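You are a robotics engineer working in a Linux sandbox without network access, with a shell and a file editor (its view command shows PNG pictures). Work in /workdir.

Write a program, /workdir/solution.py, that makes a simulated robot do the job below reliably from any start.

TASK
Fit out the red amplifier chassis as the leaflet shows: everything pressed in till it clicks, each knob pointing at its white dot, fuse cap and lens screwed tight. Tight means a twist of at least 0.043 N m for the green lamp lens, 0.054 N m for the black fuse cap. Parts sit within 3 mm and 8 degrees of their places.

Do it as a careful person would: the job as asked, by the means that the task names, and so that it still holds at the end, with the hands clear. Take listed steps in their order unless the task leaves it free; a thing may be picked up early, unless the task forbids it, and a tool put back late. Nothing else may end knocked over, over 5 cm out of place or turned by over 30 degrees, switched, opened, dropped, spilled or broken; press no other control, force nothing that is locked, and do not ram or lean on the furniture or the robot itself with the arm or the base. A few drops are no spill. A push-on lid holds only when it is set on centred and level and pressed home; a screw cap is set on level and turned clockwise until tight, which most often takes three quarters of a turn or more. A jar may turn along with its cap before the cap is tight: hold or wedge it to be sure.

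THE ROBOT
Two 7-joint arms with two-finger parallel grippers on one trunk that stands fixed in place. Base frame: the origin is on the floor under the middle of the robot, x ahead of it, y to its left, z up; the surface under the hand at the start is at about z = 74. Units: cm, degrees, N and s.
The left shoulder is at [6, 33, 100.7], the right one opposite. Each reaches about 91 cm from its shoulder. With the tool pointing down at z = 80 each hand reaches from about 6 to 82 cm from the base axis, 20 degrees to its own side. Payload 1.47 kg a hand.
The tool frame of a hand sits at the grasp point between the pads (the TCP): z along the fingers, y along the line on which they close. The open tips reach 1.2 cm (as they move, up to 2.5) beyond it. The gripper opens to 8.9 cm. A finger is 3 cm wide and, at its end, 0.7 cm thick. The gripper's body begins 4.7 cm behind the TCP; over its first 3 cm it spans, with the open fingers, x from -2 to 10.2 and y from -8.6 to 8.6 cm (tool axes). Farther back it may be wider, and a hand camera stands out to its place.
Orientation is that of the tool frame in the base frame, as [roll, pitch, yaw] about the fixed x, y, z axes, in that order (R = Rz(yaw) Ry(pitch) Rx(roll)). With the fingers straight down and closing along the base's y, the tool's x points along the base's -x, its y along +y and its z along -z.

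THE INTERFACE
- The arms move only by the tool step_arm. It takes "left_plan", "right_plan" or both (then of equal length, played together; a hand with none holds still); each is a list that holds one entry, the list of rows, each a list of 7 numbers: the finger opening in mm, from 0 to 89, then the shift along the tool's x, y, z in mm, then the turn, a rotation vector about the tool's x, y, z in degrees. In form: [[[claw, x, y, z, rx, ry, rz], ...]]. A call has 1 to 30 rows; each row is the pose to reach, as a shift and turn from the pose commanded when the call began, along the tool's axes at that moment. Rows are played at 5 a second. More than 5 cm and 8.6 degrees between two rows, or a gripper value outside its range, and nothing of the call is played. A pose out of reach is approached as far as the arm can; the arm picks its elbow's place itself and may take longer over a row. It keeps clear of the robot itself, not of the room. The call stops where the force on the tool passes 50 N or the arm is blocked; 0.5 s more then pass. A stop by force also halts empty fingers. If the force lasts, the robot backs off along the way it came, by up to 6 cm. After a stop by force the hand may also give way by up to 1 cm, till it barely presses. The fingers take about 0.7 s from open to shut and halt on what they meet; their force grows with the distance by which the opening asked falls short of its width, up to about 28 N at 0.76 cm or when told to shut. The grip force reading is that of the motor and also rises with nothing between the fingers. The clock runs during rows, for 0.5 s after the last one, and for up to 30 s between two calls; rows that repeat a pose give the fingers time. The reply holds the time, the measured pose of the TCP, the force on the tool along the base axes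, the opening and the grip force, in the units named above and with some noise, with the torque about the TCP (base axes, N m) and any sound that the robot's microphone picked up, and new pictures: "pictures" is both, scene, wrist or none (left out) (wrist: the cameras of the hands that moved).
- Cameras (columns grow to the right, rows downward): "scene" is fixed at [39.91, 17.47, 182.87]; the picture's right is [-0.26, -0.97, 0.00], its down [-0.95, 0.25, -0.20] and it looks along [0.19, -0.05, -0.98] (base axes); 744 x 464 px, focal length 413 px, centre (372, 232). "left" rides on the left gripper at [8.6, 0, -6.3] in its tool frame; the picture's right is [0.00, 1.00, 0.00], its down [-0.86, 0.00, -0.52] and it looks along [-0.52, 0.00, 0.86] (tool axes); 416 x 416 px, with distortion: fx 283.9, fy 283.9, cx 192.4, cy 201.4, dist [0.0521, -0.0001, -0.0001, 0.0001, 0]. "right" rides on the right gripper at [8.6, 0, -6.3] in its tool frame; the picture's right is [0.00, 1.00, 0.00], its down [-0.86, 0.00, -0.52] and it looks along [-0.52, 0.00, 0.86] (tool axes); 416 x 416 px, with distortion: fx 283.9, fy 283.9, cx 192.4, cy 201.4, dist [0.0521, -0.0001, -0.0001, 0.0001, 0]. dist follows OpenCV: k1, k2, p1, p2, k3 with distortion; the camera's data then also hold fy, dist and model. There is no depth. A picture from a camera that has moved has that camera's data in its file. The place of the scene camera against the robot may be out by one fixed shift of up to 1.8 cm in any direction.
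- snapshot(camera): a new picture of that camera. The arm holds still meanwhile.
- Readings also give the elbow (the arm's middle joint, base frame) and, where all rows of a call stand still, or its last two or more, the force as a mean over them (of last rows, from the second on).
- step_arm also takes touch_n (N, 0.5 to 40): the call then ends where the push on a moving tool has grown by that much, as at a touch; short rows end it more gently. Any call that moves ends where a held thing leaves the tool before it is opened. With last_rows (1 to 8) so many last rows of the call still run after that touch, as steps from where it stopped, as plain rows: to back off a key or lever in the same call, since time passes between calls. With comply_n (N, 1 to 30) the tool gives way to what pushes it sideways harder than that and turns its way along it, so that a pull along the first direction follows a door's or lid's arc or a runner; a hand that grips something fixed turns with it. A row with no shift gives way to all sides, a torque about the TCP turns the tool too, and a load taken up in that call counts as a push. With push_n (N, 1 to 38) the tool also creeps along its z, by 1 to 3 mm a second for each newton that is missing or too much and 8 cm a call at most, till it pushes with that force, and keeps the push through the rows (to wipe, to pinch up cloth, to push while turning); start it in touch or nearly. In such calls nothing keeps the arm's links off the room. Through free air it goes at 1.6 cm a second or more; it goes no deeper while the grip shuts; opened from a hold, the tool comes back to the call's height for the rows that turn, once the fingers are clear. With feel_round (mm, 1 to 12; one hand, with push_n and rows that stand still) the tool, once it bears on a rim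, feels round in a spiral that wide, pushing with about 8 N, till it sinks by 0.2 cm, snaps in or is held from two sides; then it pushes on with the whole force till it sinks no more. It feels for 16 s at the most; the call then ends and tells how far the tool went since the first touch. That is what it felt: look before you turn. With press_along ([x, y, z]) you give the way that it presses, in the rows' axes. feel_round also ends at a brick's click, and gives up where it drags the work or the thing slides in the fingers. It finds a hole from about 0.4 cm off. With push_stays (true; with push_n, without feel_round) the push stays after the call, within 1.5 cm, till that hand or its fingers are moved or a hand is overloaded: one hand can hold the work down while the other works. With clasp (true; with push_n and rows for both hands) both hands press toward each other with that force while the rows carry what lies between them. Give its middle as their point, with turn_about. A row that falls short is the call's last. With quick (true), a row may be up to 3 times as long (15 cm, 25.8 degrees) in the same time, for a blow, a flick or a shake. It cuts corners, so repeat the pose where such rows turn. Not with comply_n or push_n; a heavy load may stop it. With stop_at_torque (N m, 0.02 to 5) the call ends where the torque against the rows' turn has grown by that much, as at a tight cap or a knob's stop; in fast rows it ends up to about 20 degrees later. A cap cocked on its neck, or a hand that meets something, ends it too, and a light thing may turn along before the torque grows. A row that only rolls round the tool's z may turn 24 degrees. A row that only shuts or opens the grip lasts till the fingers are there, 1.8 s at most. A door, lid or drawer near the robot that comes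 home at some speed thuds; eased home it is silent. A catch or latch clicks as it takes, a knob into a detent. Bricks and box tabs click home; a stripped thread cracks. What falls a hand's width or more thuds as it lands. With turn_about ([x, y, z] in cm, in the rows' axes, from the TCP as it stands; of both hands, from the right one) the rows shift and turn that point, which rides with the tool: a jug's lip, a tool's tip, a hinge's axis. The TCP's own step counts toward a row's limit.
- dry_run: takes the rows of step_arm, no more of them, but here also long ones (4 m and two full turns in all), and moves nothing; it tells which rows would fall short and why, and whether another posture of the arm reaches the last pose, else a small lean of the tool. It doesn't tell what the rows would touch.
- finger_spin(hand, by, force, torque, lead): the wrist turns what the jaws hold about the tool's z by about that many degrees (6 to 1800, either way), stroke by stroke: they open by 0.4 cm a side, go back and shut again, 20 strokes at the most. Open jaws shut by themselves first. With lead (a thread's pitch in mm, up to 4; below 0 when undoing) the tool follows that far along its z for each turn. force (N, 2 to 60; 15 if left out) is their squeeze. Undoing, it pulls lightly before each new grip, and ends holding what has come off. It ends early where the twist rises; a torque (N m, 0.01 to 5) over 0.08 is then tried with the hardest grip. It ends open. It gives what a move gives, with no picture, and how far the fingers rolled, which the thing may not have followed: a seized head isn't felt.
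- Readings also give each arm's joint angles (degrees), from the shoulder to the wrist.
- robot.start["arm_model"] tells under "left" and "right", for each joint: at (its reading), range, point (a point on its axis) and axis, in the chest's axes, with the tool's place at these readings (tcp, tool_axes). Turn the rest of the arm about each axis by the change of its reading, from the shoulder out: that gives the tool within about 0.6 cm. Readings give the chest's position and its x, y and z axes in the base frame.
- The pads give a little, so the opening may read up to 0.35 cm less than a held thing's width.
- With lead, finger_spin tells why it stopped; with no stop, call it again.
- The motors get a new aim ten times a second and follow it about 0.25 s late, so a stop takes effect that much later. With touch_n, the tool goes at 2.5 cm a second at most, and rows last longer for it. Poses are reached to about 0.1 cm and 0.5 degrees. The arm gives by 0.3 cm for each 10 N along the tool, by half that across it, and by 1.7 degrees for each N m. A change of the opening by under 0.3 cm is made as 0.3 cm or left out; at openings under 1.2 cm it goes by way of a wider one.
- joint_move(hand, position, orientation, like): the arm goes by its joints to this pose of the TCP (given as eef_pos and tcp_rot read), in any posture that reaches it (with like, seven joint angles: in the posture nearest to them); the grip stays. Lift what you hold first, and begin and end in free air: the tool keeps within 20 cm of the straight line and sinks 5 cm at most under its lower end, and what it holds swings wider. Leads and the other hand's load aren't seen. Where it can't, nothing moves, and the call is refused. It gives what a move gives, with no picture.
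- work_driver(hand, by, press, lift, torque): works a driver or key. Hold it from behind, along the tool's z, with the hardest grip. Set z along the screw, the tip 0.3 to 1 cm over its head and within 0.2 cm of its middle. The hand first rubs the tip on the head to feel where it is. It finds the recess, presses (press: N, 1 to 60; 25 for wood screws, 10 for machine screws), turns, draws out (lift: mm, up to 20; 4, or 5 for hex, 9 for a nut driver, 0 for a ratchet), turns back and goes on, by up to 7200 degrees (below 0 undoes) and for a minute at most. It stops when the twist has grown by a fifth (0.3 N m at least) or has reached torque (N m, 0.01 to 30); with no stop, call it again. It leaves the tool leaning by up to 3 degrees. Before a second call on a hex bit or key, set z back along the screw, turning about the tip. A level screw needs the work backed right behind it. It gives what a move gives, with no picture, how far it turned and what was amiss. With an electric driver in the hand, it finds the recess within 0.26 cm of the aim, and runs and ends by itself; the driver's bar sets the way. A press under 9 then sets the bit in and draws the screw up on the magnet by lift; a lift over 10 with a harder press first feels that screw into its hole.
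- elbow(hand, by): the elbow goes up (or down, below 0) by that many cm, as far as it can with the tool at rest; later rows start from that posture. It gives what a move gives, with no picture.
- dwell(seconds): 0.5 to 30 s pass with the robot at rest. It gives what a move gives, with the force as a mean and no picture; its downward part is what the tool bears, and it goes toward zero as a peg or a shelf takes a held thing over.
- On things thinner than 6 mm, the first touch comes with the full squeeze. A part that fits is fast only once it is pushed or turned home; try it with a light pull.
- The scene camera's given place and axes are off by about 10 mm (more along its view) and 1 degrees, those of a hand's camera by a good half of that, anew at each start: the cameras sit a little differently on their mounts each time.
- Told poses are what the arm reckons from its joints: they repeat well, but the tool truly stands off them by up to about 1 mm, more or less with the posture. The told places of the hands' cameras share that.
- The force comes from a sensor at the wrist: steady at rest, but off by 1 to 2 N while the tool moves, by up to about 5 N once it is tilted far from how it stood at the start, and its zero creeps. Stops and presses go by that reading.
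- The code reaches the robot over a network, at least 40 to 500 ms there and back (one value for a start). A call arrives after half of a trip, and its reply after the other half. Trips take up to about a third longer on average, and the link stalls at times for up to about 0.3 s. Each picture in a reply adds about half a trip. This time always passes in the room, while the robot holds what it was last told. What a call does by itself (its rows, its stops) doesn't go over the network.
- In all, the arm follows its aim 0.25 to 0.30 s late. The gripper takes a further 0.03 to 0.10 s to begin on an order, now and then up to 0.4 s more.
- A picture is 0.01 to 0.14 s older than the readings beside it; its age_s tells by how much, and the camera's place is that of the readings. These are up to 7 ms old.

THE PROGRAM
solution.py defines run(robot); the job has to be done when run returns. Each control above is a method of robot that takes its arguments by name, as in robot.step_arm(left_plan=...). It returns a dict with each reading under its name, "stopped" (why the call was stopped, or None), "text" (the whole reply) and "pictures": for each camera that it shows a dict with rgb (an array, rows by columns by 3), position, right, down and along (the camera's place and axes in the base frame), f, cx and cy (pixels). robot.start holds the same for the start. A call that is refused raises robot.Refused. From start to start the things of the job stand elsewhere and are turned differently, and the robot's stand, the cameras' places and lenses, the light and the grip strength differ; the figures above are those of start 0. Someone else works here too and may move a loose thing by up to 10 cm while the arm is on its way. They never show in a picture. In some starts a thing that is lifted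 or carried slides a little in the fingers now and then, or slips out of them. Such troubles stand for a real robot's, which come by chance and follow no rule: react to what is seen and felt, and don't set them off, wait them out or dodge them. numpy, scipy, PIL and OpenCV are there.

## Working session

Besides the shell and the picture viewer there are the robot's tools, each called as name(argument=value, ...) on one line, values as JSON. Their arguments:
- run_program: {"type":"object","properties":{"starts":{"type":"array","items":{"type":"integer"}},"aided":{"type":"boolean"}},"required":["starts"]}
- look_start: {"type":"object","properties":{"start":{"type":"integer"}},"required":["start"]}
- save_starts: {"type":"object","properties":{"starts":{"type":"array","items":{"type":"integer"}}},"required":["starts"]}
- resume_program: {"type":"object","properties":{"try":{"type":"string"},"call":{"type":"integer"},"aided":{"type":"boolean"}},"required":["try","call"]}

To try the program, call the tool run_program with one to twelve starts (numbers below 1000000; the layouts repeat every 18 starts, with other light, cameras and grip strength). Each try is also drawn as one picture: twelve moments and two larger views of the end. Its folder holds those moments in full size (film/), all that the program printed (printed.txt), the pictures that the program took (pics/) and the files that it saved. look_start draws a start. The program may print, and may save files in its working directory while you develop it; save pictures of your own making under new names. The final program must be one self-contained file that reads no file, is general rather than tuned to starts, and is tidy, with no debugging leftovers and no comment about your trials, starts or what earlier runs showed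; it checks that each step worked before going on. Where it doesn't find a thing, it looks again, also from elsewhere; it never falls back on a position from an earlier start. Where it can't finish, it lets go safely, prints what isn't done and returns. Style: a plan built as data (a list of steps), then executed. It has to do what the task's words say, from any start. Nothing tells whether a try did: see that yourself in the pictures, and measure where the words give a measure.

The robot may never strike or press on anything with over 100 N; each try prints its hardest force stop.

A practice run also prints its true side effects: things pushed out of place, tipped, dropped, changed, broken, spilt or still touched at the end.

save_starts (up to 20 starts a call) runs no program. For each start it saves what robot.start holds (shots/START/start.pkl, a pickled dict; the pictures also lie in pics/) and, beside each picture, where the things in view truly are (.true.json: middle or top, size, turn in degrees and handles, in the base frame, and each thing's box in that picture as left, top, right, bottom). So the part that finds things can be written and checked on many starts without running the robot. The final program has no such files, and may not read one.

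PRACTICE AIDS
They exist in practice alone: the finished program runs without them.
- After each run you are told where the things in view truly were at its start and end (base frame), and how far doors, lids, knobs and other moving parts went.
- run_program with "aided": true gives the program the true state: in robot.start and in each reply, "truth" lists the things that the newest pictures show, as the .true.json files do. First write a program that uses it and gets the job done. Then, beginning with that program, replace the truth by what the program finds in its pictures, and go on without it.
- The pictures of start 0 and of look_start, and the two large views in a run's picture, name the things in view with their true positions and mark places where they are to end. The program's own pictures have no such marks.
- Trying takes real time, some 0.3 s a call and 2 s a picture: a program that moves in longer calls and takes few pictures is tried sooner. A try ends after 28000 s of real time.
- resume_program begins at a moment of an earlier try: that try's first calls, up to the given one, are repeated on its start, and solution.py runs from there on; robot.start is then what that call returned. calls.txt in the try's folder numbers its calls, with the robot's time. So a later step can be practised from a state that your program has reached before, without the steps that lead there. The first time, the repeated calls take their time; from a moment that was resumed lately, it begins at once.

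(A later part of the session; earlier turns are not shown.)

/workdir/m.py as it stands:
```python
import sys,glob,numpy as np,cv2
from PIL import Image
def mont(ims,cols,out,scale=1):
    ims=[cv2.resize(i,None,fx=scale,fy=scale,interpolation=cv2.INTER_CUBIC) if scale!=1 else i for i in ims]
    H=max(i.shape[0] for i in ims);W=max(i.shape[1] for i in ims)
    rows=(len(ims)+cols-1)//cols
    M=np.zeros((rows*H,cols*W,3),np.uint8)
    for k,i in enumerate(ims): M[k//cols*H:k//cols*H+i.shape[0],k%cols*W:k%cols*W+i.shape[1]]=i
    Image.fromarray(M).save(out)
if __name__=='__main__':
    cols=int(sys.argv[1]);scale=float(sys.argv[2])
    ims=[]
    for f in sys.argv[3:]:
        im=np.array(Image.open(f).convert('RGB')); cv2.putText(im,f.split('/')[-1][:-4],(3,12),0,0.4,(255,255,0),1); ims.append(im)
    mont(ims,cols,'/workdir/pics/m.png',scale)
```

```bash
cd /workdir; cat src/g_parts.py src/h_eyes.py
```

```text
# ---------------------------------------------------------------- finding the parts

class Scan(View):
    """A view with its colours taken against the bench top, its edges, and what the hand hides."""

    def __init__(self, picture, mount, world, tool, spheres, on_chassis=False):
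        super().__init__(picture, mount)
        rows, columns = self.red.shape
        pixels = lattice(np.arange(rows), np.arange(columns))[:, ::-1]
        ground = self.trace(pixels, world.bench[2, 3])
        self.rays = (ground - self.camera[:3, 3]).reshape(rows, columns, 3).astype(np.float32)
        hand = np.zeros((rows, columns), np.uint8)
        centres = apply(tool, spheres[:, :3])
        for at, depth, radius in zip(self.project(centres), apply(inverse(self.camera), centres)[:, 2], spheres[:, 3]):
            if depth > 4:
                cv2.circle(hand, tuple(int(a) for a in at), int((radius + 0.35) * self.focal / depth), 1, -1)
        self.free = hand == 0
        self.free[:3] = self.free[-3:] = self.free[:, :3] = self.free[:, -3:] = False
        built = [(T, half + 0.25) for T, half in world.bare_chassis().boxes]
        built += [box((-w, -w, 0), (w, w, p.kind.length), p.frame) for p in world.parts if p.fitted for w in [p.kind.width / 2]]
        self.open = self.free if on_chassis else self.free & ~self.covers(Solids(built))
        x, y, _ = apply(inverse(world.bench), ground).T.reshape(3, rows, columns)
        bare = self.open & (x > BENCH[0][0]) & (x < 36) & (y > BENCH[0][1]) & (y < BENCH[1][1])
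        self.tone = self.logs - self.backdrop(bare & ~self.covers(Solids([box(*RACK, world.bench)])))
        fine, broad = (np.array([cv2.Sobel(blur(self.logs, sigma), -1, 1 - n, n, scale=0.125) for n in (0, 1)]) for sigma in (0.9, 3.5))
        steep, gentle = (np.sqrt((gradient ** 2).sum(0).mean(2)) + 1e-6 for gradient in (fine, broad))
        strength = np.maximum(steep - gentle, 0)
        dx, dy = fine * (strength / steep)[..., None]
        crest = cv2.dilate(strength, np.ones((3, 3), np.uint8))
        edges = np.dstack([(dx * dx - dy * dy).mean(2), (2 * dx * dy).mean(2)]) / (crest ** 2 + 0.011 ** 2)[..., None]
        slopes = np.dstack([dx.mean(2), dy.mean(2)]) / (crest + 0.008)[..., None]
        red, green, blue = np.moveaxis(blur(self.tone, 0.7), 2, 0)
        light, plain = (red + green + blue) / 3, ramp(np.abs(red - blue), 0.35, 0.2)
        paints = {"blue": ramp(blue - red, 0.45, 0.7), "orange": ramp(red - green, 0.35, 0.5) * ramp(green - blue, 0.2, 0.4),
                  "green": ramp(green - red, 0.2, 0.5) * ramp(green - blue, 0.1, 0.3),
                  "black": ramp(light, -0.25, -0.6) * plain, "dark": ramp(light, -0.08, -0.3) * plain,
                  "smoke": ramp(light, -0.08, -0.25) * ramp(light, -1.0, -0.7) * plain,
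                  "bright": ramp(light, 0.0, 0.2) * plain, "dull": 1 - ramp(light, 0.0, 0.15) * plain,
                  "clear": np.maximum(ramp(light, -0.45, -0.2), 1 - plain),
                  "metal": ramp(cv2.dilate(light, np.ones((9, 9), np.uint8)), 0.0, 0.25) * plain,
                  "pale": ramp(light, -0.5, -0.2) * plain, "line": ramp(blur(light, 2) - light, -0.02, 0.06),
                  "pins": ramp(blur(strength, 1.5), 0.008, 0.03) * plain}
        self.sharp = {name: packed(image) for name, image in paints.items()} | {"edge": edges, "slope": slopes}
        self.open = packed(self.open)
        del self.rays
        self.soft = {name: blur(image, 1.5) for name, image in self.sharp.items()}

    def marked(self, name, frames, rows, rough=False):
        """The values of a map at these marks of each frame, and how far each is in sight."""
        pixels = self.project(carried(frames, rows))
        values = sample((self.soft if rough else self.sharp)[name], pixels)
        if values.ndim == 3:
            u, v = np.moveaxis(unit(self.project(carried(frames, rows[:, :3] + 0.05 * rows[:, 6:])) - pixels + 1e-6), 2, 0)
            a, b = (v * v - u * u, -2 * u * v) if name == "edge" else (2 * u, 2 * v)
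            values = a * values[..., 0] + b * values[..., 1]
        return values, sample(self.open, pixels)

    def covers(self, solids):
        """The pixels whose line of sight meets one of the solids."""
        hit = np.zeros(self.red.shape, bool)
        for T, half in solids.boxes + [(T, np.array([r, r, h])) for T, r, h in solids.cylinders]:
            eye = apply(inverse(T), self.camera[:3, 3])
            slopes = 1 / (np.moveaxis(self.rays @ T[:3, :3].astype(np.float32), 2, 0) + 1e-9)
            ends = [[float(s * h - e) * slope for h, e, slope in zip(half, eye, slopes)] for s in (-1, 1)]
            hit |= np.maximum(np.minimum(*ends).max(0), 0) < np.maximum(*ends).min(0)
        return hit

    def backdrop(self, bare):
        """The colour that the empty bench top would have at each pixel."""
        logs, bare = self.logs[::4, ::4], bare[::4, ::4] & (np.ptp(self.logs[::4, ::4], axis=2) < 0.12)
        guess = np.full_like(logs, np.median(logs[bare]) if bare.sum() > 50 else 5.0)
        for sigma, below, above in ((20, 0.5, 0.3), (10, 0.25, 0.15), (6, 0.15, 0.1), (4, 0.12, 0.08)):
            step = (logs - guess).mean(2)
            weights = (bare & (step > -below) & (step < above)).astype(np.float32)[..., None]
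            guess = (blur(logs * weights, sigma) + 0.03 * guess) / (blur(weights, sigma)[..., None] + 0.03)
        return cv2.resize(guess, self.red.shape[::-1])


# What the round parts look like. Bands: paint, then height and radius of either end. Faces: paint, height, radius, way.
BANDS = {
    CAPACITOR: (("pins", 0, 0.9, 1.1, 0.9), ("black", 1.1, 1.55, 1.9, 1.55), ("blue", 1.9, 1.72, 7.3, 1.72)),
    RECTIFIER: (("pins", 0, 0.9, 1.1, 0.9), ("orange", 1.1, 1.65, 3.3, 1.65), ("smoke", 4.2, 0.75, 8.6, 0.75),
                ("dark", 9.6, 1.1, 10.3, 0.5)),
    OUTPUT: (("pins", 0, 0.9, 1.1, 0.9), ("black", 1.1, 1.6, 3.2, 1.6), ("smoke", 4.05, 0.72, 6.85, 0.72),
             ("dark", 7.55, 1.4, 8.45, 0.7)),
    PREAMP: (("pins", 0, 0.65, 0.8, 0.65), ("glass", 1.1, 1.07, 4.6, 1.07), ("smoke", 1.6, 0.48, 4.0, 0.48),
             ("dark", 4.75, 1.0, 5.5, 0.3)),
    CAN: (("metal", 0, 1.35, 6.2, 1.35),),
    FUSE: (("bright", 0, 0.32, 3.2, 0.32),),
    LENS: (("glass", 0, 0.95, 0.7, 0.95),),
    CAP: (("black", 0, 0.95, 2.4, 0.95),),
}
FACES = {
    CAPACITOR: (("pale", 7.3, 1.35, 1),), RECTIFIER: (("dark", 9.6, 1.1, 1),), OUTPUT: (("dark", 7.55, 1.4, 1),),
    PREAMP: (("dark", 4.75, 1.0, 1),), CAN: (("pale", 6.2, 1.35, 1), ("dark", 6.2, 0.55, 1), ("glass", 0, 1.3, -1)),
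    FUSE: (("bright", 3.2, 0.32, 1),), LENS: (("green", 0.9, 0.8, 1), ("glass", 0.7, 1.0, 1)), CAP: (("dark", 2.4, 0.95, 1),),
}
KEY_PAINT = {CAPACITOR: "blue", RECTIFIER: "smoke", OUTPUT: "smoke", PREAMP: "smoke", CAP: "black", CAN: "metal"}
BLADE = np.array([(-0.6, -1.27), (0.6, -1.27), (0.57, 0.25), (0.1, 1.8), (-0.1, 1.8), (-0.57, 0.25)])


def marks(kind):
    """Sample points of a part whose x faces the camera: by paint, rows of point, outward normal and tangent."""
    out = {"edge": np.zeros((0, 9))}

    def add(paint, points, normal, tangents=(0, 0, 0)):
        rows = np.concatenate(np.broadcast_arrays(np.array(points, float), normal, tangents), 1)
        out[paint] = np.r_[out.get(paint, np.zeros((0, 9))), rows].astype(np.float32)

    if kind is KNOB:
        corners = np.c_[BLADE, np.full(len(BLADE), kind.length)]
        for a, b in zip(corners, np.roll(corners, -1, 0)):
            count = int(np.linalg.norm(b - a) / 0.3) + 1
            add("edge", a + np.outer(np.arange(0.5, count) / count, b - a), Z, unit(b - a))
        add("bright", np.r_[lattice((-0.35, 0, 0.35), (-1, -0.6, -0.2), [2]), lattice((-0.3, 0.3), (0.2, 0.7), [2])], Z)
        add("line", lattice([0], (0.2, 0.5, 0.8, 1.1), [2]), Z)
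        add("dull", np.r_[lattice((-0.4, 0.4), [-1.9], [2]), lattice((-1.2, 1.2), (-1.2, 1.2), [2]), [(0, 2.4, 2)]], Z)
        return out
    front = np.array([level(a) for a in (-50, -17, 17, 50)])
    for paint, low, first, high, last in BANDS[kind]:
        count = int((high - low) / 0.7) + 2
        for share in np.arange(0.5, count) / count:
            z, radius = low + share * (high - low), first + share * (last - first)
            if paint != "glass":
                add(paint, front * radius * 0.85 + z * Z, X)
            if paint != "pins":
                add("edge", np.array([-Y, Y]) * radius + z * Z, X, unit([(0, s * (last - first), high - low) for s in (-1, 1)]))
            if paint in ("smoke", "black"):
                add("slope", np.array([-Y, Y]) * radius + z * Z, X, [-Y, Y])
        for z, radius in {"glass": (), "pins": (), "dark": ((low, first),)}.get(paint, ((low, first), (high, last))):
            add("edge", front * radius + z * Z, X, np.cross(Z, front))
    around = "dull" if kind in (CAN, FUSE) else "clear"
    add(around, lattice([0], np.array([-1, 1]) * (kind.width / 2 + 0.4), np.linspace(0.3, kind.length - 0.3, 4)), X)
    add(around, lattice([0], [0], (-1.1, -0.7, kind.length + 0.7, kind.length + 1.1)), X)
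    for paint, z, radius, way in FACES[kind]:
        if paint != "glass":
            add(paint, ring(0.7 * radius, 12, z), way * Z)
        add("edge", ring(radius, 12, z), way * Z, np.cross(Z, ring(1, 12)))
    return out


MARKS = {kind: marks(kind) for kind in KINDS}


def likeness(kind, frames, scans, rough=False, detail=False):
    """How well each frame of a part of this kind matches the scans, from 0 to 1."""
    sums, best_shown = np.zeros((2, len(MARKS[kind]), len(frames))), np.zeros(len(frames))
    for scan in scans:
        shown = sample(scan.open, scan.project(carried(frames, kind.spheres))).mean(1)
        best_shown = np.maximum(best_shown, shown)
        some = np.flatnonzero(shown > 0.4)
        if not len(some):
            continue
        F = frames[some].astype(np.float32)
        eye = unit(scan.camera[:3, 3] - F[:, :3, 3] - F[:, :3, 2] * kind.length / 2)
        if kind is not KNOB:
            F[:, :3, 1] = unit(np.cross(F[:, :3, 2], eye) + 1e-6 * F[:, :3, 1])
            F[:, :3, 0] = np.cross(F[:, :3, 1], F[:, :3, 2])
        facing = (eye[:, None] @ F[:, :3, :3])[:, 0].astype(np.float32)
        for n, (paint, rows) in enumerate(MARKS[kind].items()):
            values, weights = scan.marked(paint, F, rows, rough)
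            weights = weights * np.clip(facing @ rows[:, 3:6].T, 0, 1) * shown[some, None] ** 3
            weights *= rows[:, 2] >= np.where(F[:, 2:3, 2] > 0.8, kind.pins, -9)
            sums[:, n, some] += (weights * values).sum(1), weights.sum(1)
    if detail:
        return dict(zip(MARKS[kind], (sums[0] / (sums[1] + 1e-6))[:, 0].round(2).tolist()))
    edge, seen = sums[:, 0]
    paint, shown = sums[:, 1:]
    weights = shown / (shown + 3) + 1e-6
    colour = np.exp((weights * np.log(0.05 + 0.95 * np.clip(paint / (shown + 1e-3), 0, 1))).sum(0) / weights.sum(0))
    return np.sqrt(np.maximum(edge / (seen + 3), 0) * colour * best_shown)


def candidates(kind, places, yaws):
    """Frames in which a loose part may rest with its middle over these places; with no yaws, those of a round one upright."""
    rests = [pose(R=turn(Z, yaw)) if kind is KNOB else lying(kind, np.zeros(3), yaw) for yaw in yaws if kind is not LENS]
    rests += [np.eye(4)] if kind not in (KNOB, FUSE) and not len(yaws) else []
    frames = np.tile(np.reshape(rests, (-1, 4, 4)), (len(places), 1, 1, 1))
    frames[..., :3, 3] += places[:, None]
    return frames.reshape(-1, 4, 4)


def polish(kind, frame, scans):
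    """The best frame near this one, and its likeness."""
    spin = 0 if kind is not KNOB and frame[2, 2] > 0.8 else 20 / max(kind.length, 4)
    return settle(lambda f: likeness(kind, f, scans), frame, 0.16, spin, 4, (0, 0, kind.length / 2))


def has_room(kind, frames, solids, overlap=0.35):
    """Whether a part in each of these frames keeps out of the solids."""
    return solids.clearance(carried(frames, kind.spheres), kind.spheres[:, 3]) > -overlap


def search(kind, world, scans, places, count):
    """The best matches for a loose part of this kind over these places and in the rack: (likeness, part)."""
    lifted = places + (kind.rest or (kind.length,))[0] * Z
    seen = np.array([sample(scan.open, scan.project(lifted)) for scan in scans])
    keyed = np.array([sample(scan.soft[KEY_PAINT.get(kind, "bright")], scan.project(lifted)) for scan in scans])
    keyed = (keyed * seen).sum(0) > 0.4 * seen.sum(0) + 0.1
    frames = np.r_[candidates(kind, places[keyed], np.arange(0, 360, 10)), candidates(kind, places, ())]
    fixed = Solids([box(*RACK, world.bench)] + world.bare_chassis().boxes[:1])
    frames = frames[has_room(kind, frames, fixed, 0.5)]
    scores = np.concatenate([likeness(kind, chunk, scans, True) for chunk in np.array_split(frames, len(frames) // 4000 + 1)])
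    middles, found = carried(frames, kind.length / 2 * Z[None])[:, 0], []
    while len(found) < count and len(frames) and scores.max() > 0.15:
        best = np.argmax(scores)
        frame, score = polish(kind, frames[best], scans)
        found.append((score * has_room(kind, frame[None], fixed)[0], Part(kind, frame)))
        alike = (frames[:, :3, 1:3] * frames[best, :3, 1:3]).sum(1)[:, 0 if kind is KNOB else 1] > 0.85
        scores[alike & (np.linalg.norm(middles - middles[best], axis=1) < 1.2)] = 0
    for hole in world.holes(kind):
        frame, score = polish(kind, hole, scans)
        found.append((score, Part(kind, frame)))
    return sorted(found, key=lambda match: -match[0])


# The likeness that a part mostly reaches where it really is: lying, and standing.
USUAL = {CAPACITOR: (0.65, 0.53), RECTIFIER: (0.52, 0.42), OUTPUT: (0.57, 0.42), PREAMP: (0.57, 0.45), CAN: (0.59, 0.61),
         FUSE: (0.7, 0.6), LENS: (0.65, 0.65), CAP: (0.7, 0.68), KNOB: (0.77, 0.77)}


def find_parts(world, scans):
    """The loose parts that explain the scans best, no more of a kind than are still to be fitted."""
    places = apply(world.bench, lattice(np.arange(BENCH[0][0], 36, 0.5), np.arange(BENCH[0][1], BENCH[1][1], 0.5), [0]))
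    due = {kind: kind.count - sum(p.fitted and p.kind is kind for p in world.parts) for kind in KINDS}
    matches = [(score / USUAL[kind][int(part.stands)], part) for kind in KINDS if due[kind]
               for score, part in search(kind, world, scans, places, 3 * due[kind] + 5)]
    parts = []
    for belief, part in sorted(matches, key=lambda match: -match[0]):
        taken = sum((other.solids() for other in parts), Solids())
        if belief > 0.7 and due[part.kind] and has_room(part.kind, part.frame[None], taken, min(0.6, part.kind.width / 2))[0]:
            log('   found', part.kind.name, round(belief, 2), part.middle, part.stands, round(heading(part.frame[:3, 1 if part.stands else 2])), off(part))  #L
            due[part.kind] -= 1
            parts.append(part)
    return parts


def rim(centre, radius, count=16):
    """Edge marks round a level circle."""
    return np.c_[ring(radius, count) + centre, np.zeros((count, 3)), np.cross(Z, ring(1, count))]


def border(low, high, spacing=1.5):
    """Edge marks round the top of a box."""
    (a, b, _), (c, d, z) = low, high
    sides = [(lattice((a, c), np.arange(b + 0.5, d, spacing), [z]), Y), (lattice(np.arange(a + 0.5, c, 0.5), (b, d), [z]), X)]
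    return np.concatenate([np.c_[points, 0 * points, 0 * points + way] for points, way in sides])


RACK_EDGES = np.concatenate([border(*RACK)] + [rim((0, y, RACK_TOP), kind.outline[0][1] + 0.11, 12)
                                               for kind in KINDS if kind is not FUSE for y in kind.holes])


def fit_edges(edges, frame, scans, reach):
    """The frame nearby where these edge marks lie best on the scans' edges."""
    def score(frames, rough):
        return sum(np.prod(scan.marked("edge", frames, edges, rough), 0).sum(1) for scan in scans)

    middle = edges[:, :3].mean(0)
    frame = settle(lambda f: score(f, True), frame, reach / 3, reach / 2, 2, middle)[0]
    return settle(lambda f: score(f, False), frame, 0.06, 0.15, 3, middle)[0]


def closed_end(scan, centre, outward):
    """Above zero where a can's end at this place shows the small hole of its top, below zero where it is open."""
    def darkness(frames, *radii):
        return np.mean([scan.read(scan.tone.mean(2), frames, ring(radius, 12)).mean(1) for radius in radii], 0)

    frames = np.array([shifted(along(centre, outward), d * outward) for d in np.linspace(-0.3, 0.3, 7)])
    core = darkness(frames, 0.1, 0.3)
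    small, large = darkness(frames, 0.75, 0.95) - core, darkness(frames, 1.3) - darkness(frames, 0.8, 1.0)
    return small.max() - 0.15 - large.max()


# ---------------------------------------------------------------- looking

SURFACE = 74.0
# Until the bench has been seen, everything low ahead of the robot and everything off to its sides counts as solid.
UNSEEN = Solids([box((37, -90, 0), (150, 90, SURFACE + 14)), box((-90, 49, 0), (150, 90, 200)),
                 box((37, -90, 0), (150, -14, 150)), box((-20, -48, 60), (17, 48, SURFACE))])
# Place along the dials, distance, lean, bearing and roll of the views that calibrate the camera.
CALIBRATION = ((-7, 25, 0, 0, 0), (0, 24, 0, 0, 60), (-13, 22, 15, 0, 120), (-3, 22, 35, 0, 60), (-15, 22, 40, 0, 0),
               (-9, 22, 35, 0, -60), (-2, 22, 15, 0, -120), (-14, 24, 0, 0, -60), (1, 22, 30, 0, 0))
# Places on the bench top that a survey looks at, and those that it adds where a part is still missing.
SURVEY = ((22, -8), (12, -8), (4, -8), (-6, -8), (-6, 4), (4, 8), (-6, 16), (4, 22), (-6, 28), (4, 36), (-6, 39),
          (-6, 50), (4, 50), (14, 50), (24, 50))
WIDER_SURVEY = ((32, 50), (32, 35), (32, 20), (32, 5), (32, -8), (18, -3), (10, 2), (9, 14), (9, 28), (10, 42), (0, 46),
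                (-9, 34), (-9, 10), (0, -4))


class Eyes:
    """Finds things with the camera of the working hand."""

    def __init__(self, hand):
        self.hand, self.mount, self.world = hand, np.eye(4), None

    def picture(self):
        self.hand.call("dwell", seconds=0.8)
        self.hand.call("snapshot", camera=self.hand.side)
        keep(self)  #L
        return self.hand.readings["pictures"][self.hand.side]

    def scan(self, on_chassis=False):
        picture, hand = self.picture(), self.hand
        return Scan(picture, self.mount, self.world, hand.pose, np.r_[hand_spheres(hand.gap), hand.load], on_chassis)

    def aim(self, point, solids, distance, lean=0.0, bearing=0.0, roll=0.0):
        """Takes the camera to the free viewpoint nearest to the one asked; bearing 0 looks away from the shoulder."""
        outward = heading(point - self.hand.arm.shoulder)
        wish = pointing(outward + bearing, lean)[:, 2]
        ways = [(bearing, lean), (0, 0)] + [(b, a) for a in (12, 24, 36, 48) for b in range(0, 360, 45)]
        ranked = []
        for b, a in ways:
            axes = pointing(outward + b, a)
            cost = np.degrees(np.arccos(min(1, axes[:, 2] @ wish)))
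            ranked += [(cost + abs(r) / 4, pose(point - distance * axes[:, 2], axes @ turn(Z, 90 + b + roll + r)))
                       for r in range(-180, 180, 30)]
        return self.hand.go([camera @ inverse(CAMERA_IN_TOOL) for _, camera in sorted(ranked, key=lambda r: r[0])], solids)

    def unsurveyed(self):
        """The solids, with the whole bench top taken as full of parts."""
        return self.world.solids() + Solids([box((BENCH[0][0], -14, 0), (40, 57, 11), self.world.bench)])

    def overview(self, solids):
        """Views of the whole bench, one after the other."""
        for x, y in ((66, 16), (72, 28), (72, 2), (56, 16)):
            if self.aim(np.array([x, y, SURFACE]), solids, 55, 20, 15):
                yield View(self.picture(), self.mount)

    def find_bench(self):
        for view in self.overview(UNSEEN):
            chassis, red = find_pattern(view, view.red, chassis_pattern(), SURFACE, np.arange(0, 360, 6))
            bench, wood = find_pattern(view, view.wood, rack_pattern(), SURFACE, np.arange(-20, 21, 4))
            log('overview', round(red, 2), round(wood, 2))  #L
            if red > 0.55 and wood > 0.42:
                self.world = World(bench, chassis)
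                if self.calibrate():
                    view.camera = view.told @ self.mount
                    self.world.bench = find_pattern(view, view.wood, rack_pattern(), self.world.chassis[2, 3], np.arange(-20, 21, 4))[0]
                    return self.world
        raise Trouble("the chassis or the rack is not to be found")

    def calibrate(self):
        """Learns how the camera sits, and where the chassis is, from the dots of the dials."""
        world = self.world
        views = [View(self.picture(), self.mount) for x, *view in CALIBRATION
                 if self.aim(apply(world.chassis, (x, CONTROL_ROW, DECK)), self.unsurveyed(), *view)]
        for reach in (2.6, 0.5):
            fit = fit_dots(views, world.chassis, self.mount, reach, calibrate=True)
            if fit is None:
                return False
            world.chassis, self.mount = fit
            for view in views:
                view.camera = view.told @ self.mount
        log('mount', self.mount[:3, 3], rotvec(self.mount[:3, :3]), 'chassis', world.chassis[:3, 3], heading(world.chassis[:3, 0]).round(2), choff(world))  #L
        return True

    def locate_chassis(self):
        """Checks where the chassis stands, and looks for it afresh where it is not there."""
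        world = self.world
        for search_first in (False, True):
            if search_first:
                view = next(self.overview(self.unsurveyed() + UNSEEN), None)
                found = view and find_pattern(view, view.red, chassis_pattern(), world.chassis[2, 3], np.arange(0, 360, 6))
                if not found or found[1] < 0.4:
                    break
                world.move_chassis(found[0])
            for lean, roll in ((10, 0), (25, 50)):
                if not self.aim(apply(world.chassis, (-7, CONTROL_ROW, DECK)), self.unsurveyed(), 26, lean, 0, roll):
                    continue
                fit = fit_dots([View(self.picture(), self.mount)], world.chassis, self.mount, 1.5)
                if fit:
                    distance, angle = apart(fit[0], world.chassis)
                    log('  chassis', (fit[0] - world.chassis)[:2, 3], round(angle, 2), choff(world))  #L
                    if distance > 0.2 or angle > 0.6:
                        world.move_chassis(fit[0])
                    return
        raise Trouble("the chassis is not to be found")

    def survey(self):
        """Finds all the loose parts anew."""
        world, scans = self.world, []
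        for places, lean in ((SURVEY, 0), (WIDER_SURVEY, 15)):
            scans += [self.scan() for x, y in places if self.aim(apply(world.bench, (x, y, 0)), self.unsurveyed(), 27, lean)]
            if not world.parts:
                world.bench = fit_edges(RACK_EDGES, world.bench, scans, 0.6)
                log('bench', world.bench[:3, 3], heading(world.bench[:3, 0]).round(2))  #L
            world.parts = [part for part in world.parts if part.fitted] + find_parts(world, scans)
            if len(world.parts) == len(PLAN):
                break
        for can in world.loose(CAN):
            if not can.stands:
                self.tell_ends(can)

    def tell_ends(self, can):
        """Looks at a lying can's ends and turns its frame round where the foot is not the open one."""
        vote = 0.0
        ends = [(apply(can.frame, (0, 0, z)), way) for z, way in ((0, -1), (CAN.length, 1))]
        for centre, way in sorted(ends, key=lambda end: np.linalg.norm(end[0] - self.hand.arm.shoulder)):
            outward = way * can.frame[:3, 2]
            bearing = heading(-outward) - heading(centre - self.hand.arm.shoulder)
            if self.aim(centre, self.unsurveyed(), 24, 36, bearing):
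                scan = self.scan()
                if unit(scan.camera[:3, 3] - centre) @ outward > 0.25:
                    vote += way * closed_end(scan, centre, outward)
            if abs(vote) > 0.4:
                break
        log('   can ends', round(vote, 2))  #L
        if vote < 0:
            can.frame = can.frame @ pose(CAN.length * Z, turn(X, 180))

    def confirm(self, part, scans):
        """Refines the frame of a loose part; Trouble where the scans do not show it there."""
        frame, score = polish(part.kind, part.frame, scans)
        belief = score / USUAL[part.kind][int(part.stands)]
        log('  confirm', round(belief, 2), (Part(part.kind, frame).middle - part.middle)[:2], round(apart(frame, part.frame)[1], 1), off(Part(part.kind, frame)))  #L
        if belief < 0.7:
            raise Trouble(f"the {part.kind.name} is not where it was")
        part.frame = frame

    def examine(self, part):
        """Looks closely at a loose part from above, from two sides."""
        scans = [self.scan() for roll in (-30, 30) if self.aim(part.middle, self.world.solids(), 21, 10, 3 * roll, roll)]
        self.confirm(part, scans)
        return scans
```

```bash
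cd /workdir; cat src/e_plan.py src/i_job.py src/x_log.py
```

```text
# ---------------------------------------------------------------- planning grasps

@dataclass(eq=False)
class Grasp:
    tool: np.ndarray        # in the part's frame
    lean: float             # between the fingers and the part's axis
    cost: float


@dataclass
class Goal:
    """Frames of which a part is to take one: from rise above, and with room to be turned clockwise by sweep."""
    frames: list
    rise: float
    sweep: int = 0
    prices: object = 0.0
    place: str = "bench"


@dataclass
class Visit:
    """From the posture q, the tool comes straight down to the pose tool, with the part at frame."""
    frame: np.ndarray
    tool: np.ndarray
    goal: Goal
    gap: float              # of the open fingers
    q: np.ndarray


@dataclass
class Move:
    part: Part
    grasp: Grasp
    pick: Visit
    put: Visit


PICK_PLAYS, PUT_PLAYS = (1.5, 0.8), (1.0,)     # by how much the fingers open wider than the part


def upright_grasps(kind):
    """Grasps of a standing part; the fingers lean toward its x, or along a knob's blade."""
    out = []
    for n, low in enumerate(kind.lows):
        for lean in (0, 8, 15, 22, 30, 40, 50, 60):
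            axes = pointing(0, lean)
            corner = np.array([np.interp(lean, (0, 15, 45, 90), (-1.5, -1.0, 0, 1.0)), 0, low])
            centre = corner + 1.5 * axes[:, 0] - tip_reach(kind.width) * axes[:, 2]
            for roll in (0, 180):
                for yaw in (90, -90) if kind is KNOB else (0,):
                    tool = pose(-0.4 * Y * (kind is KNOB), turn(Z, yaw)) @ pose(centre, pointing(0, lean, roll))
                    out.append(Grasp(tool, lean, (lean / 40) ** 2 + 0.5 * n + roll / 400))
    return out


def lying_grasps(kind):
    """Grasps of a lying part, whose x points down: the pads' corners end just over the bench."""
    out = []
    height, slope = kind.rest
    along_axis = np.outer(np.linspace(-6, 6, 241), Z)
    for n, middle in enumerate(kind.middles):
        depth = height + middle * np.sin(np.radians(slope)) - min(0.25, kind.width / 4)
        for lean in (30, 38, 45, 52, 58, 64, 72, 90, 105, 120, 135):
            axes = pointing(0, lean)
            centre = depth * X - 1.5 * np.sign(axes[0, 0]) * axes[:, 0] - tip_reach(kind.width) * axes[:, 2]
            x, _, z = ((along_axis - centre) @ axes).T
            on_pad = (np.abs(x) < 1.5) & (np.abs(z - tip_reach(kind.width) + PAD_LENGTH / 2) < PAD_LENGTH / 2)
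            centre[2] += middle - along_axis[on_pad, 2].mean()
            out += [Grasp(pose(centre, pointing(0, lean, roll)), lean, abs(lean - 45) / 40 + 0.5 * n) for roll in (0, 180)]
    return out


class Planner:
    def __init__(self, hand, world):
        self.hand, self.world = hand, world

    def outward(self, place):
        return heading(place - self.hand.arm.shoulder)

    def turned(self, kind, frame):
        """The frames that stand for the same pose of a part."""
        if kind is KNOB:
            return [frame]
        z = frame[:3, 2]
        if abs(z[2]) > 0.8:
            return [along(frame[:3, 3], z) @ pose(R=turn(Z, self.outward(frame[:3, 3]) + a)) for a in range(0, 360, 15)]
        x = unit(z * z[2] - Z)
        return [pose(frame[:3, 3], np.c_[x, np.cross(z, x), z])]

    def options(self, kind, grasp, goal, solids, plays):
        """Of the goal's frames, the ones where the hand has room: (cost, frame, opening), best first."""
        frames = np.array(goal.frames)
        tools = frames @ grasp.tool
        cost = np.where(self.hand.arm.within_reach(tools), 0.0, np.inf)
        gaps = np.zeros(len(tools))
        widest = max(kind.width, 2 * max(r for z, r in kind.outline if z > min(kind.lows)))
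        live = np.flatnonzero(np.isfinite(cost))
        for n, play in enumerate(plays):
            stations = [(kind.width, 0, 0)] + [(widest + play, h, 0) for h in np.r_[0, 0.7, 1.5:goal.rise:1.5, goal.rise]]
            stations += [(widest + play, 0, angle) for angle in range(10, goal.sweep + 1, 10)]
            fine = live
            for gap, lift, angle in stations:
                spheres = hand_spheres(gap)
                spheres[:BODY, 3] -= 0.3
                at = pose(lift * Z) @ frames[fine] @ pose(R=turn(Z, -angle)) @ grasp.tool
                fine = fine[solids.clearance(carried(at, spheres), spheres[:, 3]) > 0.35]
            gaps[fine] = widest + play
            cost[fine] += 0.6 * n
            live = np.setdiff1d(live, fine)
        cost[live] = np.inf
        out = level(self.outward(frames[0, :3, 3]))
        cost += 0.5 * (1 - tools[:, :3, 0] @ out) + 1.5 * (np.hypot(*tools[:, :2, 2].T) - tools[:, :3, 2] @ out)
        cost += goal.prices
        return [(cost[k], frames[k], gaps[k]) for k in np.argsort(cost) if np.isfinite(cost[k])]

    def visit(self, grasp, options, goal, solids):
        for _, frame, gap in options[:8]:
            tool = frame @ grasp.tool
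            poses = [shifted(tool, h * Z) for h in np.linspace(goal.rise, -0.4, int(goal.rise / 2) + 2)]
            poses += [frame @ pose(R=turn(Z, -angle)) @ grasp.tool for angle in range(10, goal.sweep + 1, 10)]
            q = self.hand.posture(poses, solids, gap)
            if q is not None:
                return Visit(frame, tool, goal, gap, q)
        return None

    def put(self, kind, grasp, goal, solids):
        return self.visit(grasp, self.options(kind, grasp, goal, solids, PUT_PLAYS), goal, solids) if goal.frames else None

    def grasps(self, kind, standing):
        """The grasps that keep the gripper's body off the part."""
        own = Part(kind, np.eye(4)).solids()
        body = hand_spheres(kind.width)[BODY:]
        grasps = upright_grasps(kind) if standing else lying_grasps(kind)
        clear = own.clearance(carried(np.array([g.tool for g in grasps]), body), body[:, 3])
        return [g for g, c in zip(grasps, clear) if c > 0.1]

    def transfer(self, part, goal, without=()):
        """The move that brings the part to one of the goal's frames, or None."""
        solids = self.world.solids((part, *without))
        source = Goal(self.turned(part.kind, part.frame), 6.0 if part.stands else 5.0)
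        ranked = []
        for grasp in self.grasps(part.kind, part.stands) if goal.frames else ():
            picks = self.options(part.kind, grasp, source, solids, PICK_PLAYS)
            puts = picks and self.options(part.kind, grasp, goal, solids, PUT_PLAYS)
            if puts:
                ranked.append((grasp.cost + picks[0][0] + puts[0][0], grasp, picks, puts))
        for _, grasp, picks, puts in sorted(ranked, key=lambda r: r[0]):
            pick = self.visit(grasp, picks, source, solids)
            put = pick and self.visit(grasp, puts, goal, solids)
            if put:
                return Move(part, grasp, pick, put)
        return None

    def seats(self, step):
        """The goals that stand for the step's seat; for a screwed part, one for each length of stroke."""
        frames = self.turned(step.kind, self.world.seat(step))
        return [Goal(frames, step.travel + 2.5, sweep, place="seat") for sweep in ((70, 40, 20) if step.torque else (0,))]

    def free_places(self, part, upright, away_from=None):
        """A goal of roomy places for a part: in the rack or on the bench top, where it is easily taken up again."""
        kind, world = part.kind, self.world
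        solids = sum((p.solids() for p in world.parts if p is not part), world.bare_chassis())
        if upright and kind.holes:
            holes = np.array([hole for other in KINDS if other.pins == kind.pins for hole in world.holes(other)])
            holes = holes[has_room(kind, holes, solids, -0.3) & (np.linalg.norm(holes[:, :3, 3] - part.frame[:3, 3], axis=1) > 1)]
            return Goal([frame for hole in holes for frame in self.turned(kind, hole)], kind.pins + 3, place="rack")
        places = apply(world.bench, lattice(np.arange(-7.5, 30, 1.5), np.arange(-8, 52, 1.5), [0]))
        reach = np.linalg.norm((places - self.hand.arm.shoulder)[:, :2], axis=1)
        places = places[(reach < 70) & (np.linalg.norm((places - (away_from or part).middle)[:, :2], axis=1) > (10 if away_from else 0))]
        frames = np.array([pose(p, turn(Z, self.outward(p) + a + 90)) if upright else lying(kind, p, self.outward(p) + a + 180)
                           for p in places for a in (0, -25, 25)])
        solids += Solids(world.room().boxes[1:])
        room = solids.clearance(carried(frames, kind.spheres), kind.spheres[:, 3])
        prices = 4 - room + np.abs(np.linalg.norm((frames[:, :3, 3] - self.hand.arm.shoulder)[:, :2], axis=1) - 56) / 20
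        best = [k for k in np.argsort(prices)[:24] if room[k] > 0.8]
        turns = (0, 90, 180, 270) if upright else (0,)
        return Goal([frames[k] @ pose(R=turn(Z, a)) for k in best for a in turns], 3.5, prices=np.repeat(prices[best], len(turns)))

    def next_move(self, step):
        """A move that seats a part for this step, else one that prepares for that."""
        parts = sorted(self.world.loose(step.kind), key=lambda part: not part.stands)
        wishes = [(part, lambda goal=goal: goal) for goal in self.seats(step) for part in parts]
        wishes += [(part, lambda p=part: self.free_places(p, True)) for part in parts if not part.stands]
        wishes += [(part, lambda p=part: self.free_places(p, p.stands)) for part in parts]
        for part in parts:
            near = sorted(self.world.loose(), key=lambda other: np.linalg.norm(other.middle - part.middle))[1:4]
            wishes += [(other, lambda o=other, p=part: self.free_places(o, o.stands, p)) for other in near]
        for part, goal in wishes:
            move = self.transfer(part, goal())
            if move:
                return move
        raise Trouble(f"no way to take the {step.kind.name}")


# ---------------------------------------------------------------- the job

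class Job:
    def __init__(self, robot):
        readings = dict(robot.start)
        self.hand, self.spare = (Hand(robot, side, readings) for side in HANDS)
        self.hand.other, self.spare.other = self.spare, self.hand
        self.eyes = Eyes(self.hand)
        self.world = self.planner = None
        self.part = self.grasp = None       # what the hand holds, and how

    def prepare(self):
        self.hand.grip(8.9)
        self.spare.go([pose((22, -30, 108), pointing(20))], UNSEEN)
        self.world = self.eyes.find_bench()
        self.planner = Planner(self.hand, self.world)
        self.eyes.survey()

    @property
    def held_frame(self):
        return self.hand.pose @ inverse(self.grasp.tool)

    def holds(self):
        return abs(self.hand.gap - self.part.kind.width) < 0.35 and self.hand.read("grasp_force") > 8

    def take(self, move, scans):
        """Picks the part up, after a last look at it."""
        hand, part, pick = self.hand, move.part, move.pick
        hand.grip(pick.gap)
        hand.swing(pick.q, self.world.solids())
        planned = part.frame
        scan = self.eyes.scan()
        if scan.camera[2, 2] < -0.55:
            self.eyes.confirm(part, [scan])
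            part.frame = planned
            self.eyes.confirm(part, scans + [scan])
        tool = part.frame @ inverse(planned) @ pick.tool
        hand.move(shifted(tool, pick.goal.rise * Z))
        short = hand.approach(shifted(tool, 1.5 * Z), 0.5, 5)
        short = hand.approach(tool, 0.25, 5) if short < 0.3 else np.inf
        note(hand, f'down short {short:.2f}')  #L
        if short > 0.3:
            raise Trouble(f"the fingers met something beside the {part.kind.name}")
        hand.grip(part.kind.width - 1)
        note(hand, 'grip')  #L
        sag = inverse(tool) @ hand.pose
        self.part, self.grasp = part, Grasp(move.grasp.tool @ pose(sag[:3, 3] * (1, 0, 1)), move.grasp.lean, 0.0)
        if not self.holds():
            self.part = None
            raise Trouble(f"the {part.kind.name} is not between the pads")
        self.world.parts.remove(part)
        hand.load = np.c_[apply(inverse(self.grasp.tool), part.kind.spheres[:, :3]), part.kind.spheres[:, 3]]
        hand.shift(2 * Z, 0.6)
        hand.move(shifted(tool, pick.goal.rise * Z), 1.2)
        self.check_hold()

    def check_hold(self):
        if not self.holds():
            raise Trouble(f"the {self.part.kind.name} slipped from the fingers")

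    def carry(self, put):
        self.hand.swing(put.q, self.world.solids())
        self.check_hold()

    def lower(self, put, travel):
        """Brings the held part down on its place until it bears; tells how high over that its foot is then."""
        hand, tool = self.hand, put.frame @ self.grasp.tool
        hand.move(shifted(tool, put.goal.rise * Z))
        self.eyes.picture(); log('  held', held(self))  #L
        if hand.approach(shifted(tool, (travel + 0.6) * Z), 0.3, 4) < 0.2:
            hand.approach(shifted(tool, -0.5 * Z), 0.15, 3)
        self.check_hold()
        note(hand, f'touch {self.held_frame[:3, 3] - put.frame[:3, 3]}')  #L
        return self.height(put)

    def height(self, put):
        return self.held_frame[2, 3] - put.frame[2, 3]

    def release(self, put, fitted=False):
        hand, part = self.hand, self.part
        hand.grip(put.gap)
        part.frame, part.fitted = put.frame, fitted
        self.world.parts.append(part)
        self.part, hand.load = None, np.zeros((0, 4))
        hand.shift(2 * Z, 0.7)
        hand.shift((put.goal.rise - 2) * Z, 1.5)
        self.eyes.picture(); log('  RESULT', result(self, part))  #L

    def set_down(self, put):
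        """Puts the held part on the bench top or into the rack."""
        self.carry(put)
        sinks = self.part.kind.pins if put.goal.place == "rack" else 0.0
        height = self.lower(put, sinks)
        if sinks and height > 0.3:
            self.hand.feel_in(9, 0.5)
            height = self.height(put)
            note(self.hand, f'rack {self.held_frame[:3, 3] - put.frame[:3, 3]}')  #L
        if height > 0.6:
            raise Trouble(f"the {self.part.kind.name} does not come down on its place")
        self.release(put)

    def fetch(self, step):
        """Takes up a part for this step in a grasp that can seat it, and tells how to come to the seat."""
        examined = {}
        for _ in range(12):
            move = self.planner.next_move(step)
            if move.part not in examined:
                examined[move.part] = self.eyes.examine(move.part)
                continue
            log('==', step.name, '|', move.part.kind.name, move.part.middle, 'stands', move.part.stands, 'lean', move.grasp.lean, '->', move.put.goal.place, move.put.frame[:3, 3], 'x', move.put.tool[:3, 0], 'gap', move.pick.gap, move.put.goal.sweep)  #L
            self.take(move, examined.pop(move.part))
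            if move.put.goal.place == "seat":
                return move.put
            self.set_down(move.put)
        raise Trouble(f"no good grasp of the {step.kind.name}")

    def press_home(self, step, put):
        hand = self.hand
        hand.clicked = False
        self.lower(put, step.travel)
        for _ in range(2):
            hand.feel_in(9 if step.kind is FUSE else 30, 0.45)
            note(hand, f'feel {self.held_frame[:3, 3] - put.frame[:3, 3]}')  #L
            if hand.clicked or self.height(put) < 0.2:
                return
        raise Trouble(f"the {step.name} does not go home")

    def screw_on(self, step, put):
        hand = self.hand
        self.lower(put, step.travel)
        hand.feel_in(8, 0.4)
        note(hand, f'feel {self.held_frame[:3, 3] - put.frame[:3, 3]}')  #L
        self.eyes.picture(); log('  held', held(self))  #L
        sweep = put.goal.sweep
        for stroke in range(int(1300 / sweep)):
            start = hand.pose
            pivot, up = apply(inverse(start), self.held_frame[:3, 3]), start[2, :3]
            angles = np.linspace(0, -sweep, min(30, sweep // 2) + 1)[1:]
            turned = hand.play(np.zeros((len(angles), 3)), np.outer(angles, up), turn_about=pivot.tolist(), stop_at_torque=0.09)
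            note(hand, f'turn {apart(start, hand.pose)[1]:.0f} {self.height(put):.2f}')  #L
            if not turned:
                self.eyes.picture(); log('  held', held(self))  #L
                for _ in range(4):
                    hand.play(np.zeros((3, 3)), np.outer((-1, -2, -2), up), turn_about=pivot.tolist())
                    hand.call("dwell", seconds=1); note(hand, f'more {apart(start, hand.pose)[1]:.0f}')  #L
                return
            hand.grip(put.gap)
            hand.move(pose(start[:3, 3], start[:3, :3]))
            hand.grip(step.kind.width - 1)

    def recover(self):
        """Empties the hand safely and looks over the bench anew."""
        hand = self.hand
        if self.part and not self.holds():
            self.part, hand.load = None, np.zeros((0, 4))
        if not self.part:
            hand.grip(hand.gap + 0.8)
        hand.shift(6 * Z, 1.0)
        if self.part:
            part, solids = self.part, self.world.solids()
            goals = (self.planner.free_places(part, upright) for upright in (True, False) if upright or part.kind.rest)
            put = next(filter(None, (self.planner.put(part.kind, self.grasp, goal, solids) for goal in goals)), None)
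            if put is None:
                raise Trouble(f"no place to put the {part.kind.name} down")
            self.set_down(put)
        hand.grip(8.9)
        self.eyes.survey()

    def fit(self, step):
        for attempt in range(3):
            try:
                if attempt:
                    self.recover()
                self.eyes.locate_chassis()
                put = self.fetch(step)
                self.carry(put)
                (self.screw_on if step.torque else self.press_home)(step, put)
                self.release(put, fitted=True)
                return
            except Trouble as trouble:
                log('TROUBLE', step.name, trouble); note(self.hand, 'then')  #L
                last = trouble
        raise last


def run(robot):
    job, done = Job(robot), 0
    try:
        job.prepare()
        for step in PLAN:
            job.fit(step)
            done += 1
    except Trouble as trouble:
        print(f"Stopped: {trouble}. Not done: {', '.join(step.name for step in PLAN[done:])}.")
    finally:  #L
        dump()  #L

import pickle, builtins, time, json
_LOG=open('log.txt','w'); PICS=[]; TRUTH=[[]]; T0=time.time()
def log(*a): builtins.print(*a,file=_LOG,flush=True)
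np.set_printoptions(precision=2,suppress=True,linewidth=170)
def note(h,tag):
    st=h.readings; s=h.side
    log(' ',tag,'t',st['clock'],st[s+'_eef_pos'],'F',st[s+'_wrist_force'],'T',st[s+'_ft_torque'],'gap',st[s+'_finger_gap'],st[s+'_grasp_force'],(st['stopped'] or '').partition('): ')[2][:50])
NAMES={'capacitor':CAPACITOR,'rectifier':RECTIFIER,'output':OUTPUT,'preamp':PREAMP,'shielding':CAN,'cartridge':FUSE,'lens':LENS,'fuse cap':CAP,'knob':KNOB}
def kindof(x): return next((v for n,v in NAMES.items() if n in x['name']),None)
def keep(eyes):
    h=eyes.hand; r=h.readings; t=r.get('truth') or []
    TRUTH[0]=t+[o for o in TRUTH[0] if not any(o['name']==x['name'] and (np.linalg.norm(np.subtract(o['centre'],x['centre']))<1 or 'chassis' in x['name']) for x in t)]
    p=dict(r['pictures'][h.side]); w=eyes.world; log(f'      #{len(PICS)}') if 0 else 0
    PICS.append(dict(pic={k:v for k,v in p.items() if k!='rgb'},truth=t,pose=h.pose,gap=h.gap,mount=eyes.mount,t=r['clock'],load=h.load,
                     world=w and (w.bench,w.chassis,[(KINDS.index(q.kind),q.frame,q.fitted) for q in w.parts]),png=cv2.imencode('.png',np.asarray(p['rgb']))[1]))
def near(kind,c):
    return min([x for x in TRUTH[0] if kindof(x) is kind],key=lambda x:np.linalg.norm(c-x['centre']),default=None)
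def off(p):
    c=p.middle+(0.28*p.frame[:3,1] if p.kind is KNOB else 0); x=near(p.kind,c)
    return f"#{len(PICS)-1} err {c-x['centre'] if x else ''}"
def choff(w):
    x=next((x for x in TRUTH[0] if 'chassis' in x['name']),None)
    return f"err {w.chassis[:2,3]-x['centre'][:2]} {wrap(heading(w.chassis[:3,0])-x['yaw']):.1f}" if x else ''
def held(job):
    p=Part(job.part.kind,job.held_frame); x=near(p.kind,p.middle); return off(p)+(f" tilt {x['tilt']}" if x else '')
def result(job,p):
    x=near(p.kind,p.middle); return off(p)+(f" tilt {x['tilt']} yaw {wrap(x['yaw']-heading(job.world.chassis[:3,0])):.0f}" if x else '')+f" real {time.time()-T0:.0f}s"
def dump(): pickle.dump(PICS,open('log.pkl','wb'))
```

```bash
cd /workdir; cat v7.py; cat v5.py; cat common.py; time OMP_NUM_THREADS=1 python3 v7.py 2>&1 | tail -40
```

```text
from common import *
from multiprocessing import Pool
cv2.setNumThreads(1)
def one(s):
    global log
    L,W,V,T=load(s); out=[]; B=W.bench.copy()
    W.bench=fit_edges(RACK_EDGES,nudged(B,(0.3,-0.3,0.5),(0,20,0))[0],V,0.6); o=[s,'rack',(W.bench-B)[:2,3],heading(W.bench[:3,0]).round(2)]
    bel=[]; log=lambda *a:bel.append(a[2]); P=find_parts(W,V); o+=[len(P),sorted(bel)[:3]]
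    for p in P:
        d=min([np.linalg.norm(p.middle-x['centre']) for x in T if kindof(x) is p.kind],default=0)
        if d>0.5: o+=[p.kind.name,d.round(1)]
        if p.kind is CAN and not p.stands:
            for z,way in ((0,-1),(6.2,1)):
                c=apply(p.frame,(0,0,z)); f=lambda v:way*unit(v.camera[:3,3]-c)@p.frame[:3,2]-5*(sample(blur(v.open,6),v.project(c)[None])[0]<0.9); v=max(V,key=f)
                if f(v)>0.35: o+=[f"[{f(v):.2f} {closed_end(v,c,way*p.frame[:3,2]):.2f}]"]
    return o
if __name__=='__main__':
    for o in Pool(2).map(one,STARTS): print(*o)
from common import *
from multiprocessing import Pool
cv2.setNumThreads(1)
ORDER=(CAPACITOR,RECTIFIER,LENS,KNOB,OUTPUT,CAN,CAP,PREAMP,FUSE)
def one(s):
    t0=time.time(); L,W,V,T=load(s); out=[]
    places=apply(W.bench,lattice(np.arange(-11.5,34,0.5),np.arange(-13.5,56,0.5),[0]))
    TY={CAPACITOR:(.6,.45),RECTIFIER:(.55,.4),OUTPUT:(.55,.42),PREAMP:(.6,.45),CAN:(.6,.6),FUSE:(.7,.55),LENS:(.7,.65),CAP:(.75,.7),KNOB:(.8,.8)}
    allc=[(sc/TY[k][int(p.stands)],sc,p) for k in ORDER for sc,p in search(k,W,V,places,3*k.count+4)]; mine=[]
    for rel,sc,p in sorted(allc,key=lambda a:-a[0]):
        k=p.kind; cl=[(s2,q) for s2,q in mine if not has_room(k,p.frame[None],q.solids(),min(.6,k.width/2))[0]]
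        d=min([np.linalg.norm(p.middle-x['centre']) for x in T if kindof(x) is k],default=-1)
        if cl:
            if cl[0][1].kind is k: out.append((s,KINDS.index(k),'rival',sc-cl[0][0],d,p.frame,float(p.frame[:3,2]@cl[0][1].frame[:3,2])))
            else: out.append((s,KINDS.index(k),'other',sc,d,p.frame,0))
            continue
        tag='take' if sum(q.kind is k for _,q in mine)<k.count else 'next'
        if tag=='take': mine.append((sc,p))
        out.append((s,KINDS.index(k),tag,sc,d,p.frame,0))
    return out,time.time()-t0
if __name__=='__main__':
    R=Pool(2).map(one,STARTS); print([round(r[1]) for r in R]); R=[o for r in R for o in r[0]]; pickle.dump(R,open('det.pkl','wb'))
    for k in ORDER:
        r=[o for o in R if KINDS[o[1]] is k]; f=lambda o:f"{o[3]:.2f}@{o[0]}{'s' if o[5][2,2]>.8 else ''}"
        tk=sorted([o for o in r if o[2]=='take'],key=lambda o:o[3]); nx=sorted([o for o in r if o[2]=='next'],key=lambda o:-o[3]); rv=sorted([o for o in r if o[2]=='rival' and o[6]<0.9],key=lambda o:-o[3])
        print(k.name,len(tk),'low',*map(f,tk[:4]),'| next',*map(f,nx[:3]),'| other',*map(f,sorted([o for o in r if o[2]=='other'],key=lambda o:-o[3])[:2]),'| med',*[np.median([o[3] for o in tk if (o[5][2,2]>.8)==st] or [0]).round(2) for st in (0,1)],'| rival',*map(f,rv[:3]),'| off',[f(o)+f' {o[4]:.1f}' for o in tk if o[4]>0.45+0.2*(k is KNOB)])
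import os,sys,pickle,json,time,glob
for f in ('a_head','b_robot','c_things','f_view','g_parts'):
    if os.path.exists(f'/workdir/src/{f}.py'): exec(compile(open(f'/workdir/src/{f}.py').read(),f'/workdir/src/{f}.py','exec'))
from m import mont
log=lambda *a:None; off=lambda p:0
from PIL import Image
np.set_printoptions(precision=2,suppress=True,linewidth=170)
STARTS=(18,19,20,21,23,24,25,26,27,34)
def save(im,n='m'): Image.fromarray(np.clip(im,0,255).astype(np.uint8)).save(f'/workdir/pics/{n}.png')
NAMES={'capacitor':CAPACITOR,'rectifier':RECTIFIER,'output':OUTPUT,'preamp':PREAMP,'shielding':CAN,'cartridge':FUSE,'lens':LENS,'fuse cap':CAP,'knob':KNOB}
def kindof(x): return next((v for n,v in NAMES.items() if n in x['name']),None)
def alltruth(L):
    out=[]
    for e in L[::-1]:
        for x in e['truth'] or []:
            if kindof(x) and not any(o['name']==x['name'] and np.linalg.norm(np.subtract(o['centre'],x['centre']))<1 for o in out): out.append(x)
    return out
def load(s):
    L=pickle.load(open(f'runs/018_start{s}/log.pkl','rb')); M,C,B=pickle.load(open('cal.pkl','rb'))[s]
    if s==20: M=pose((0.25,0.2,0.1),turn((0.26,0.6,0),1)); C=pose((84.6,14.7,74),turn(Z,100)); B[2,3]=74
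    W=World(B,C); sv=[e for e in L if e['tag']=='survey']
    return L,W,[Scan(e['pic'],M,W,e['pose'],hand_spheres(e['gap'])) for e in sv],alltruth(L)
def loadrun(run):
    return pickle.load(open(glob.glob(f'/workdir/runs/{run}')[0]+'/log.pkl','rb'))
def scanof(e,on=False):
    W=World(*e['world'][:2]); W.parts=[Part(KINDS[k],f,ft) for k,f,ft in e['world'][2]]
    return Scan(dict(e['pic'],rgb=cv2.imdecode(e['png'],1)),e['mount'],W,e['pose'],np.r_[hand_spheres(e['gap']),e['load']],on),W
18 rack [-0.01 -0.04] -0.1 18 [] [0.55 0.11]
19 rack [-0.1  0. ] -0.06 18 [] [0.45 0.77]
20 rack [ 0.21 -0.05] 0.05 18 [] [0.42 0.71]
21 rack [-0.13 -0.13] -0.02 18 [] [0.43 0.63] [0.58 -0.52] [0.52 -0.80] [0.41 0.70]
23 rack [-0.1  -0.04] 0.01 18 [] [0.44 0.25] [0.57 -0.67]
24 rack [-0.   -0.03] -0.02 18 [] [0.59 -0.76]
25 rack [-0.05  0.07] 0.01 18 [] [0.52 -0.76] knob 9.8
26 rack [0.05 0.03] 0.05 18 [] [0.43 0.63] [0.55 0.64]
27 rack [-0.   -0.14] -0.02 18 [] [0.40 0.71] [0.41 0.78] knob 12.3
34 rack [-0.02  0.  ] -0.06 18 [] [0.53 0.83] [0.36 0.49]
real	1m10.052s
user	1m58.084s
sys	0m0.453s
```

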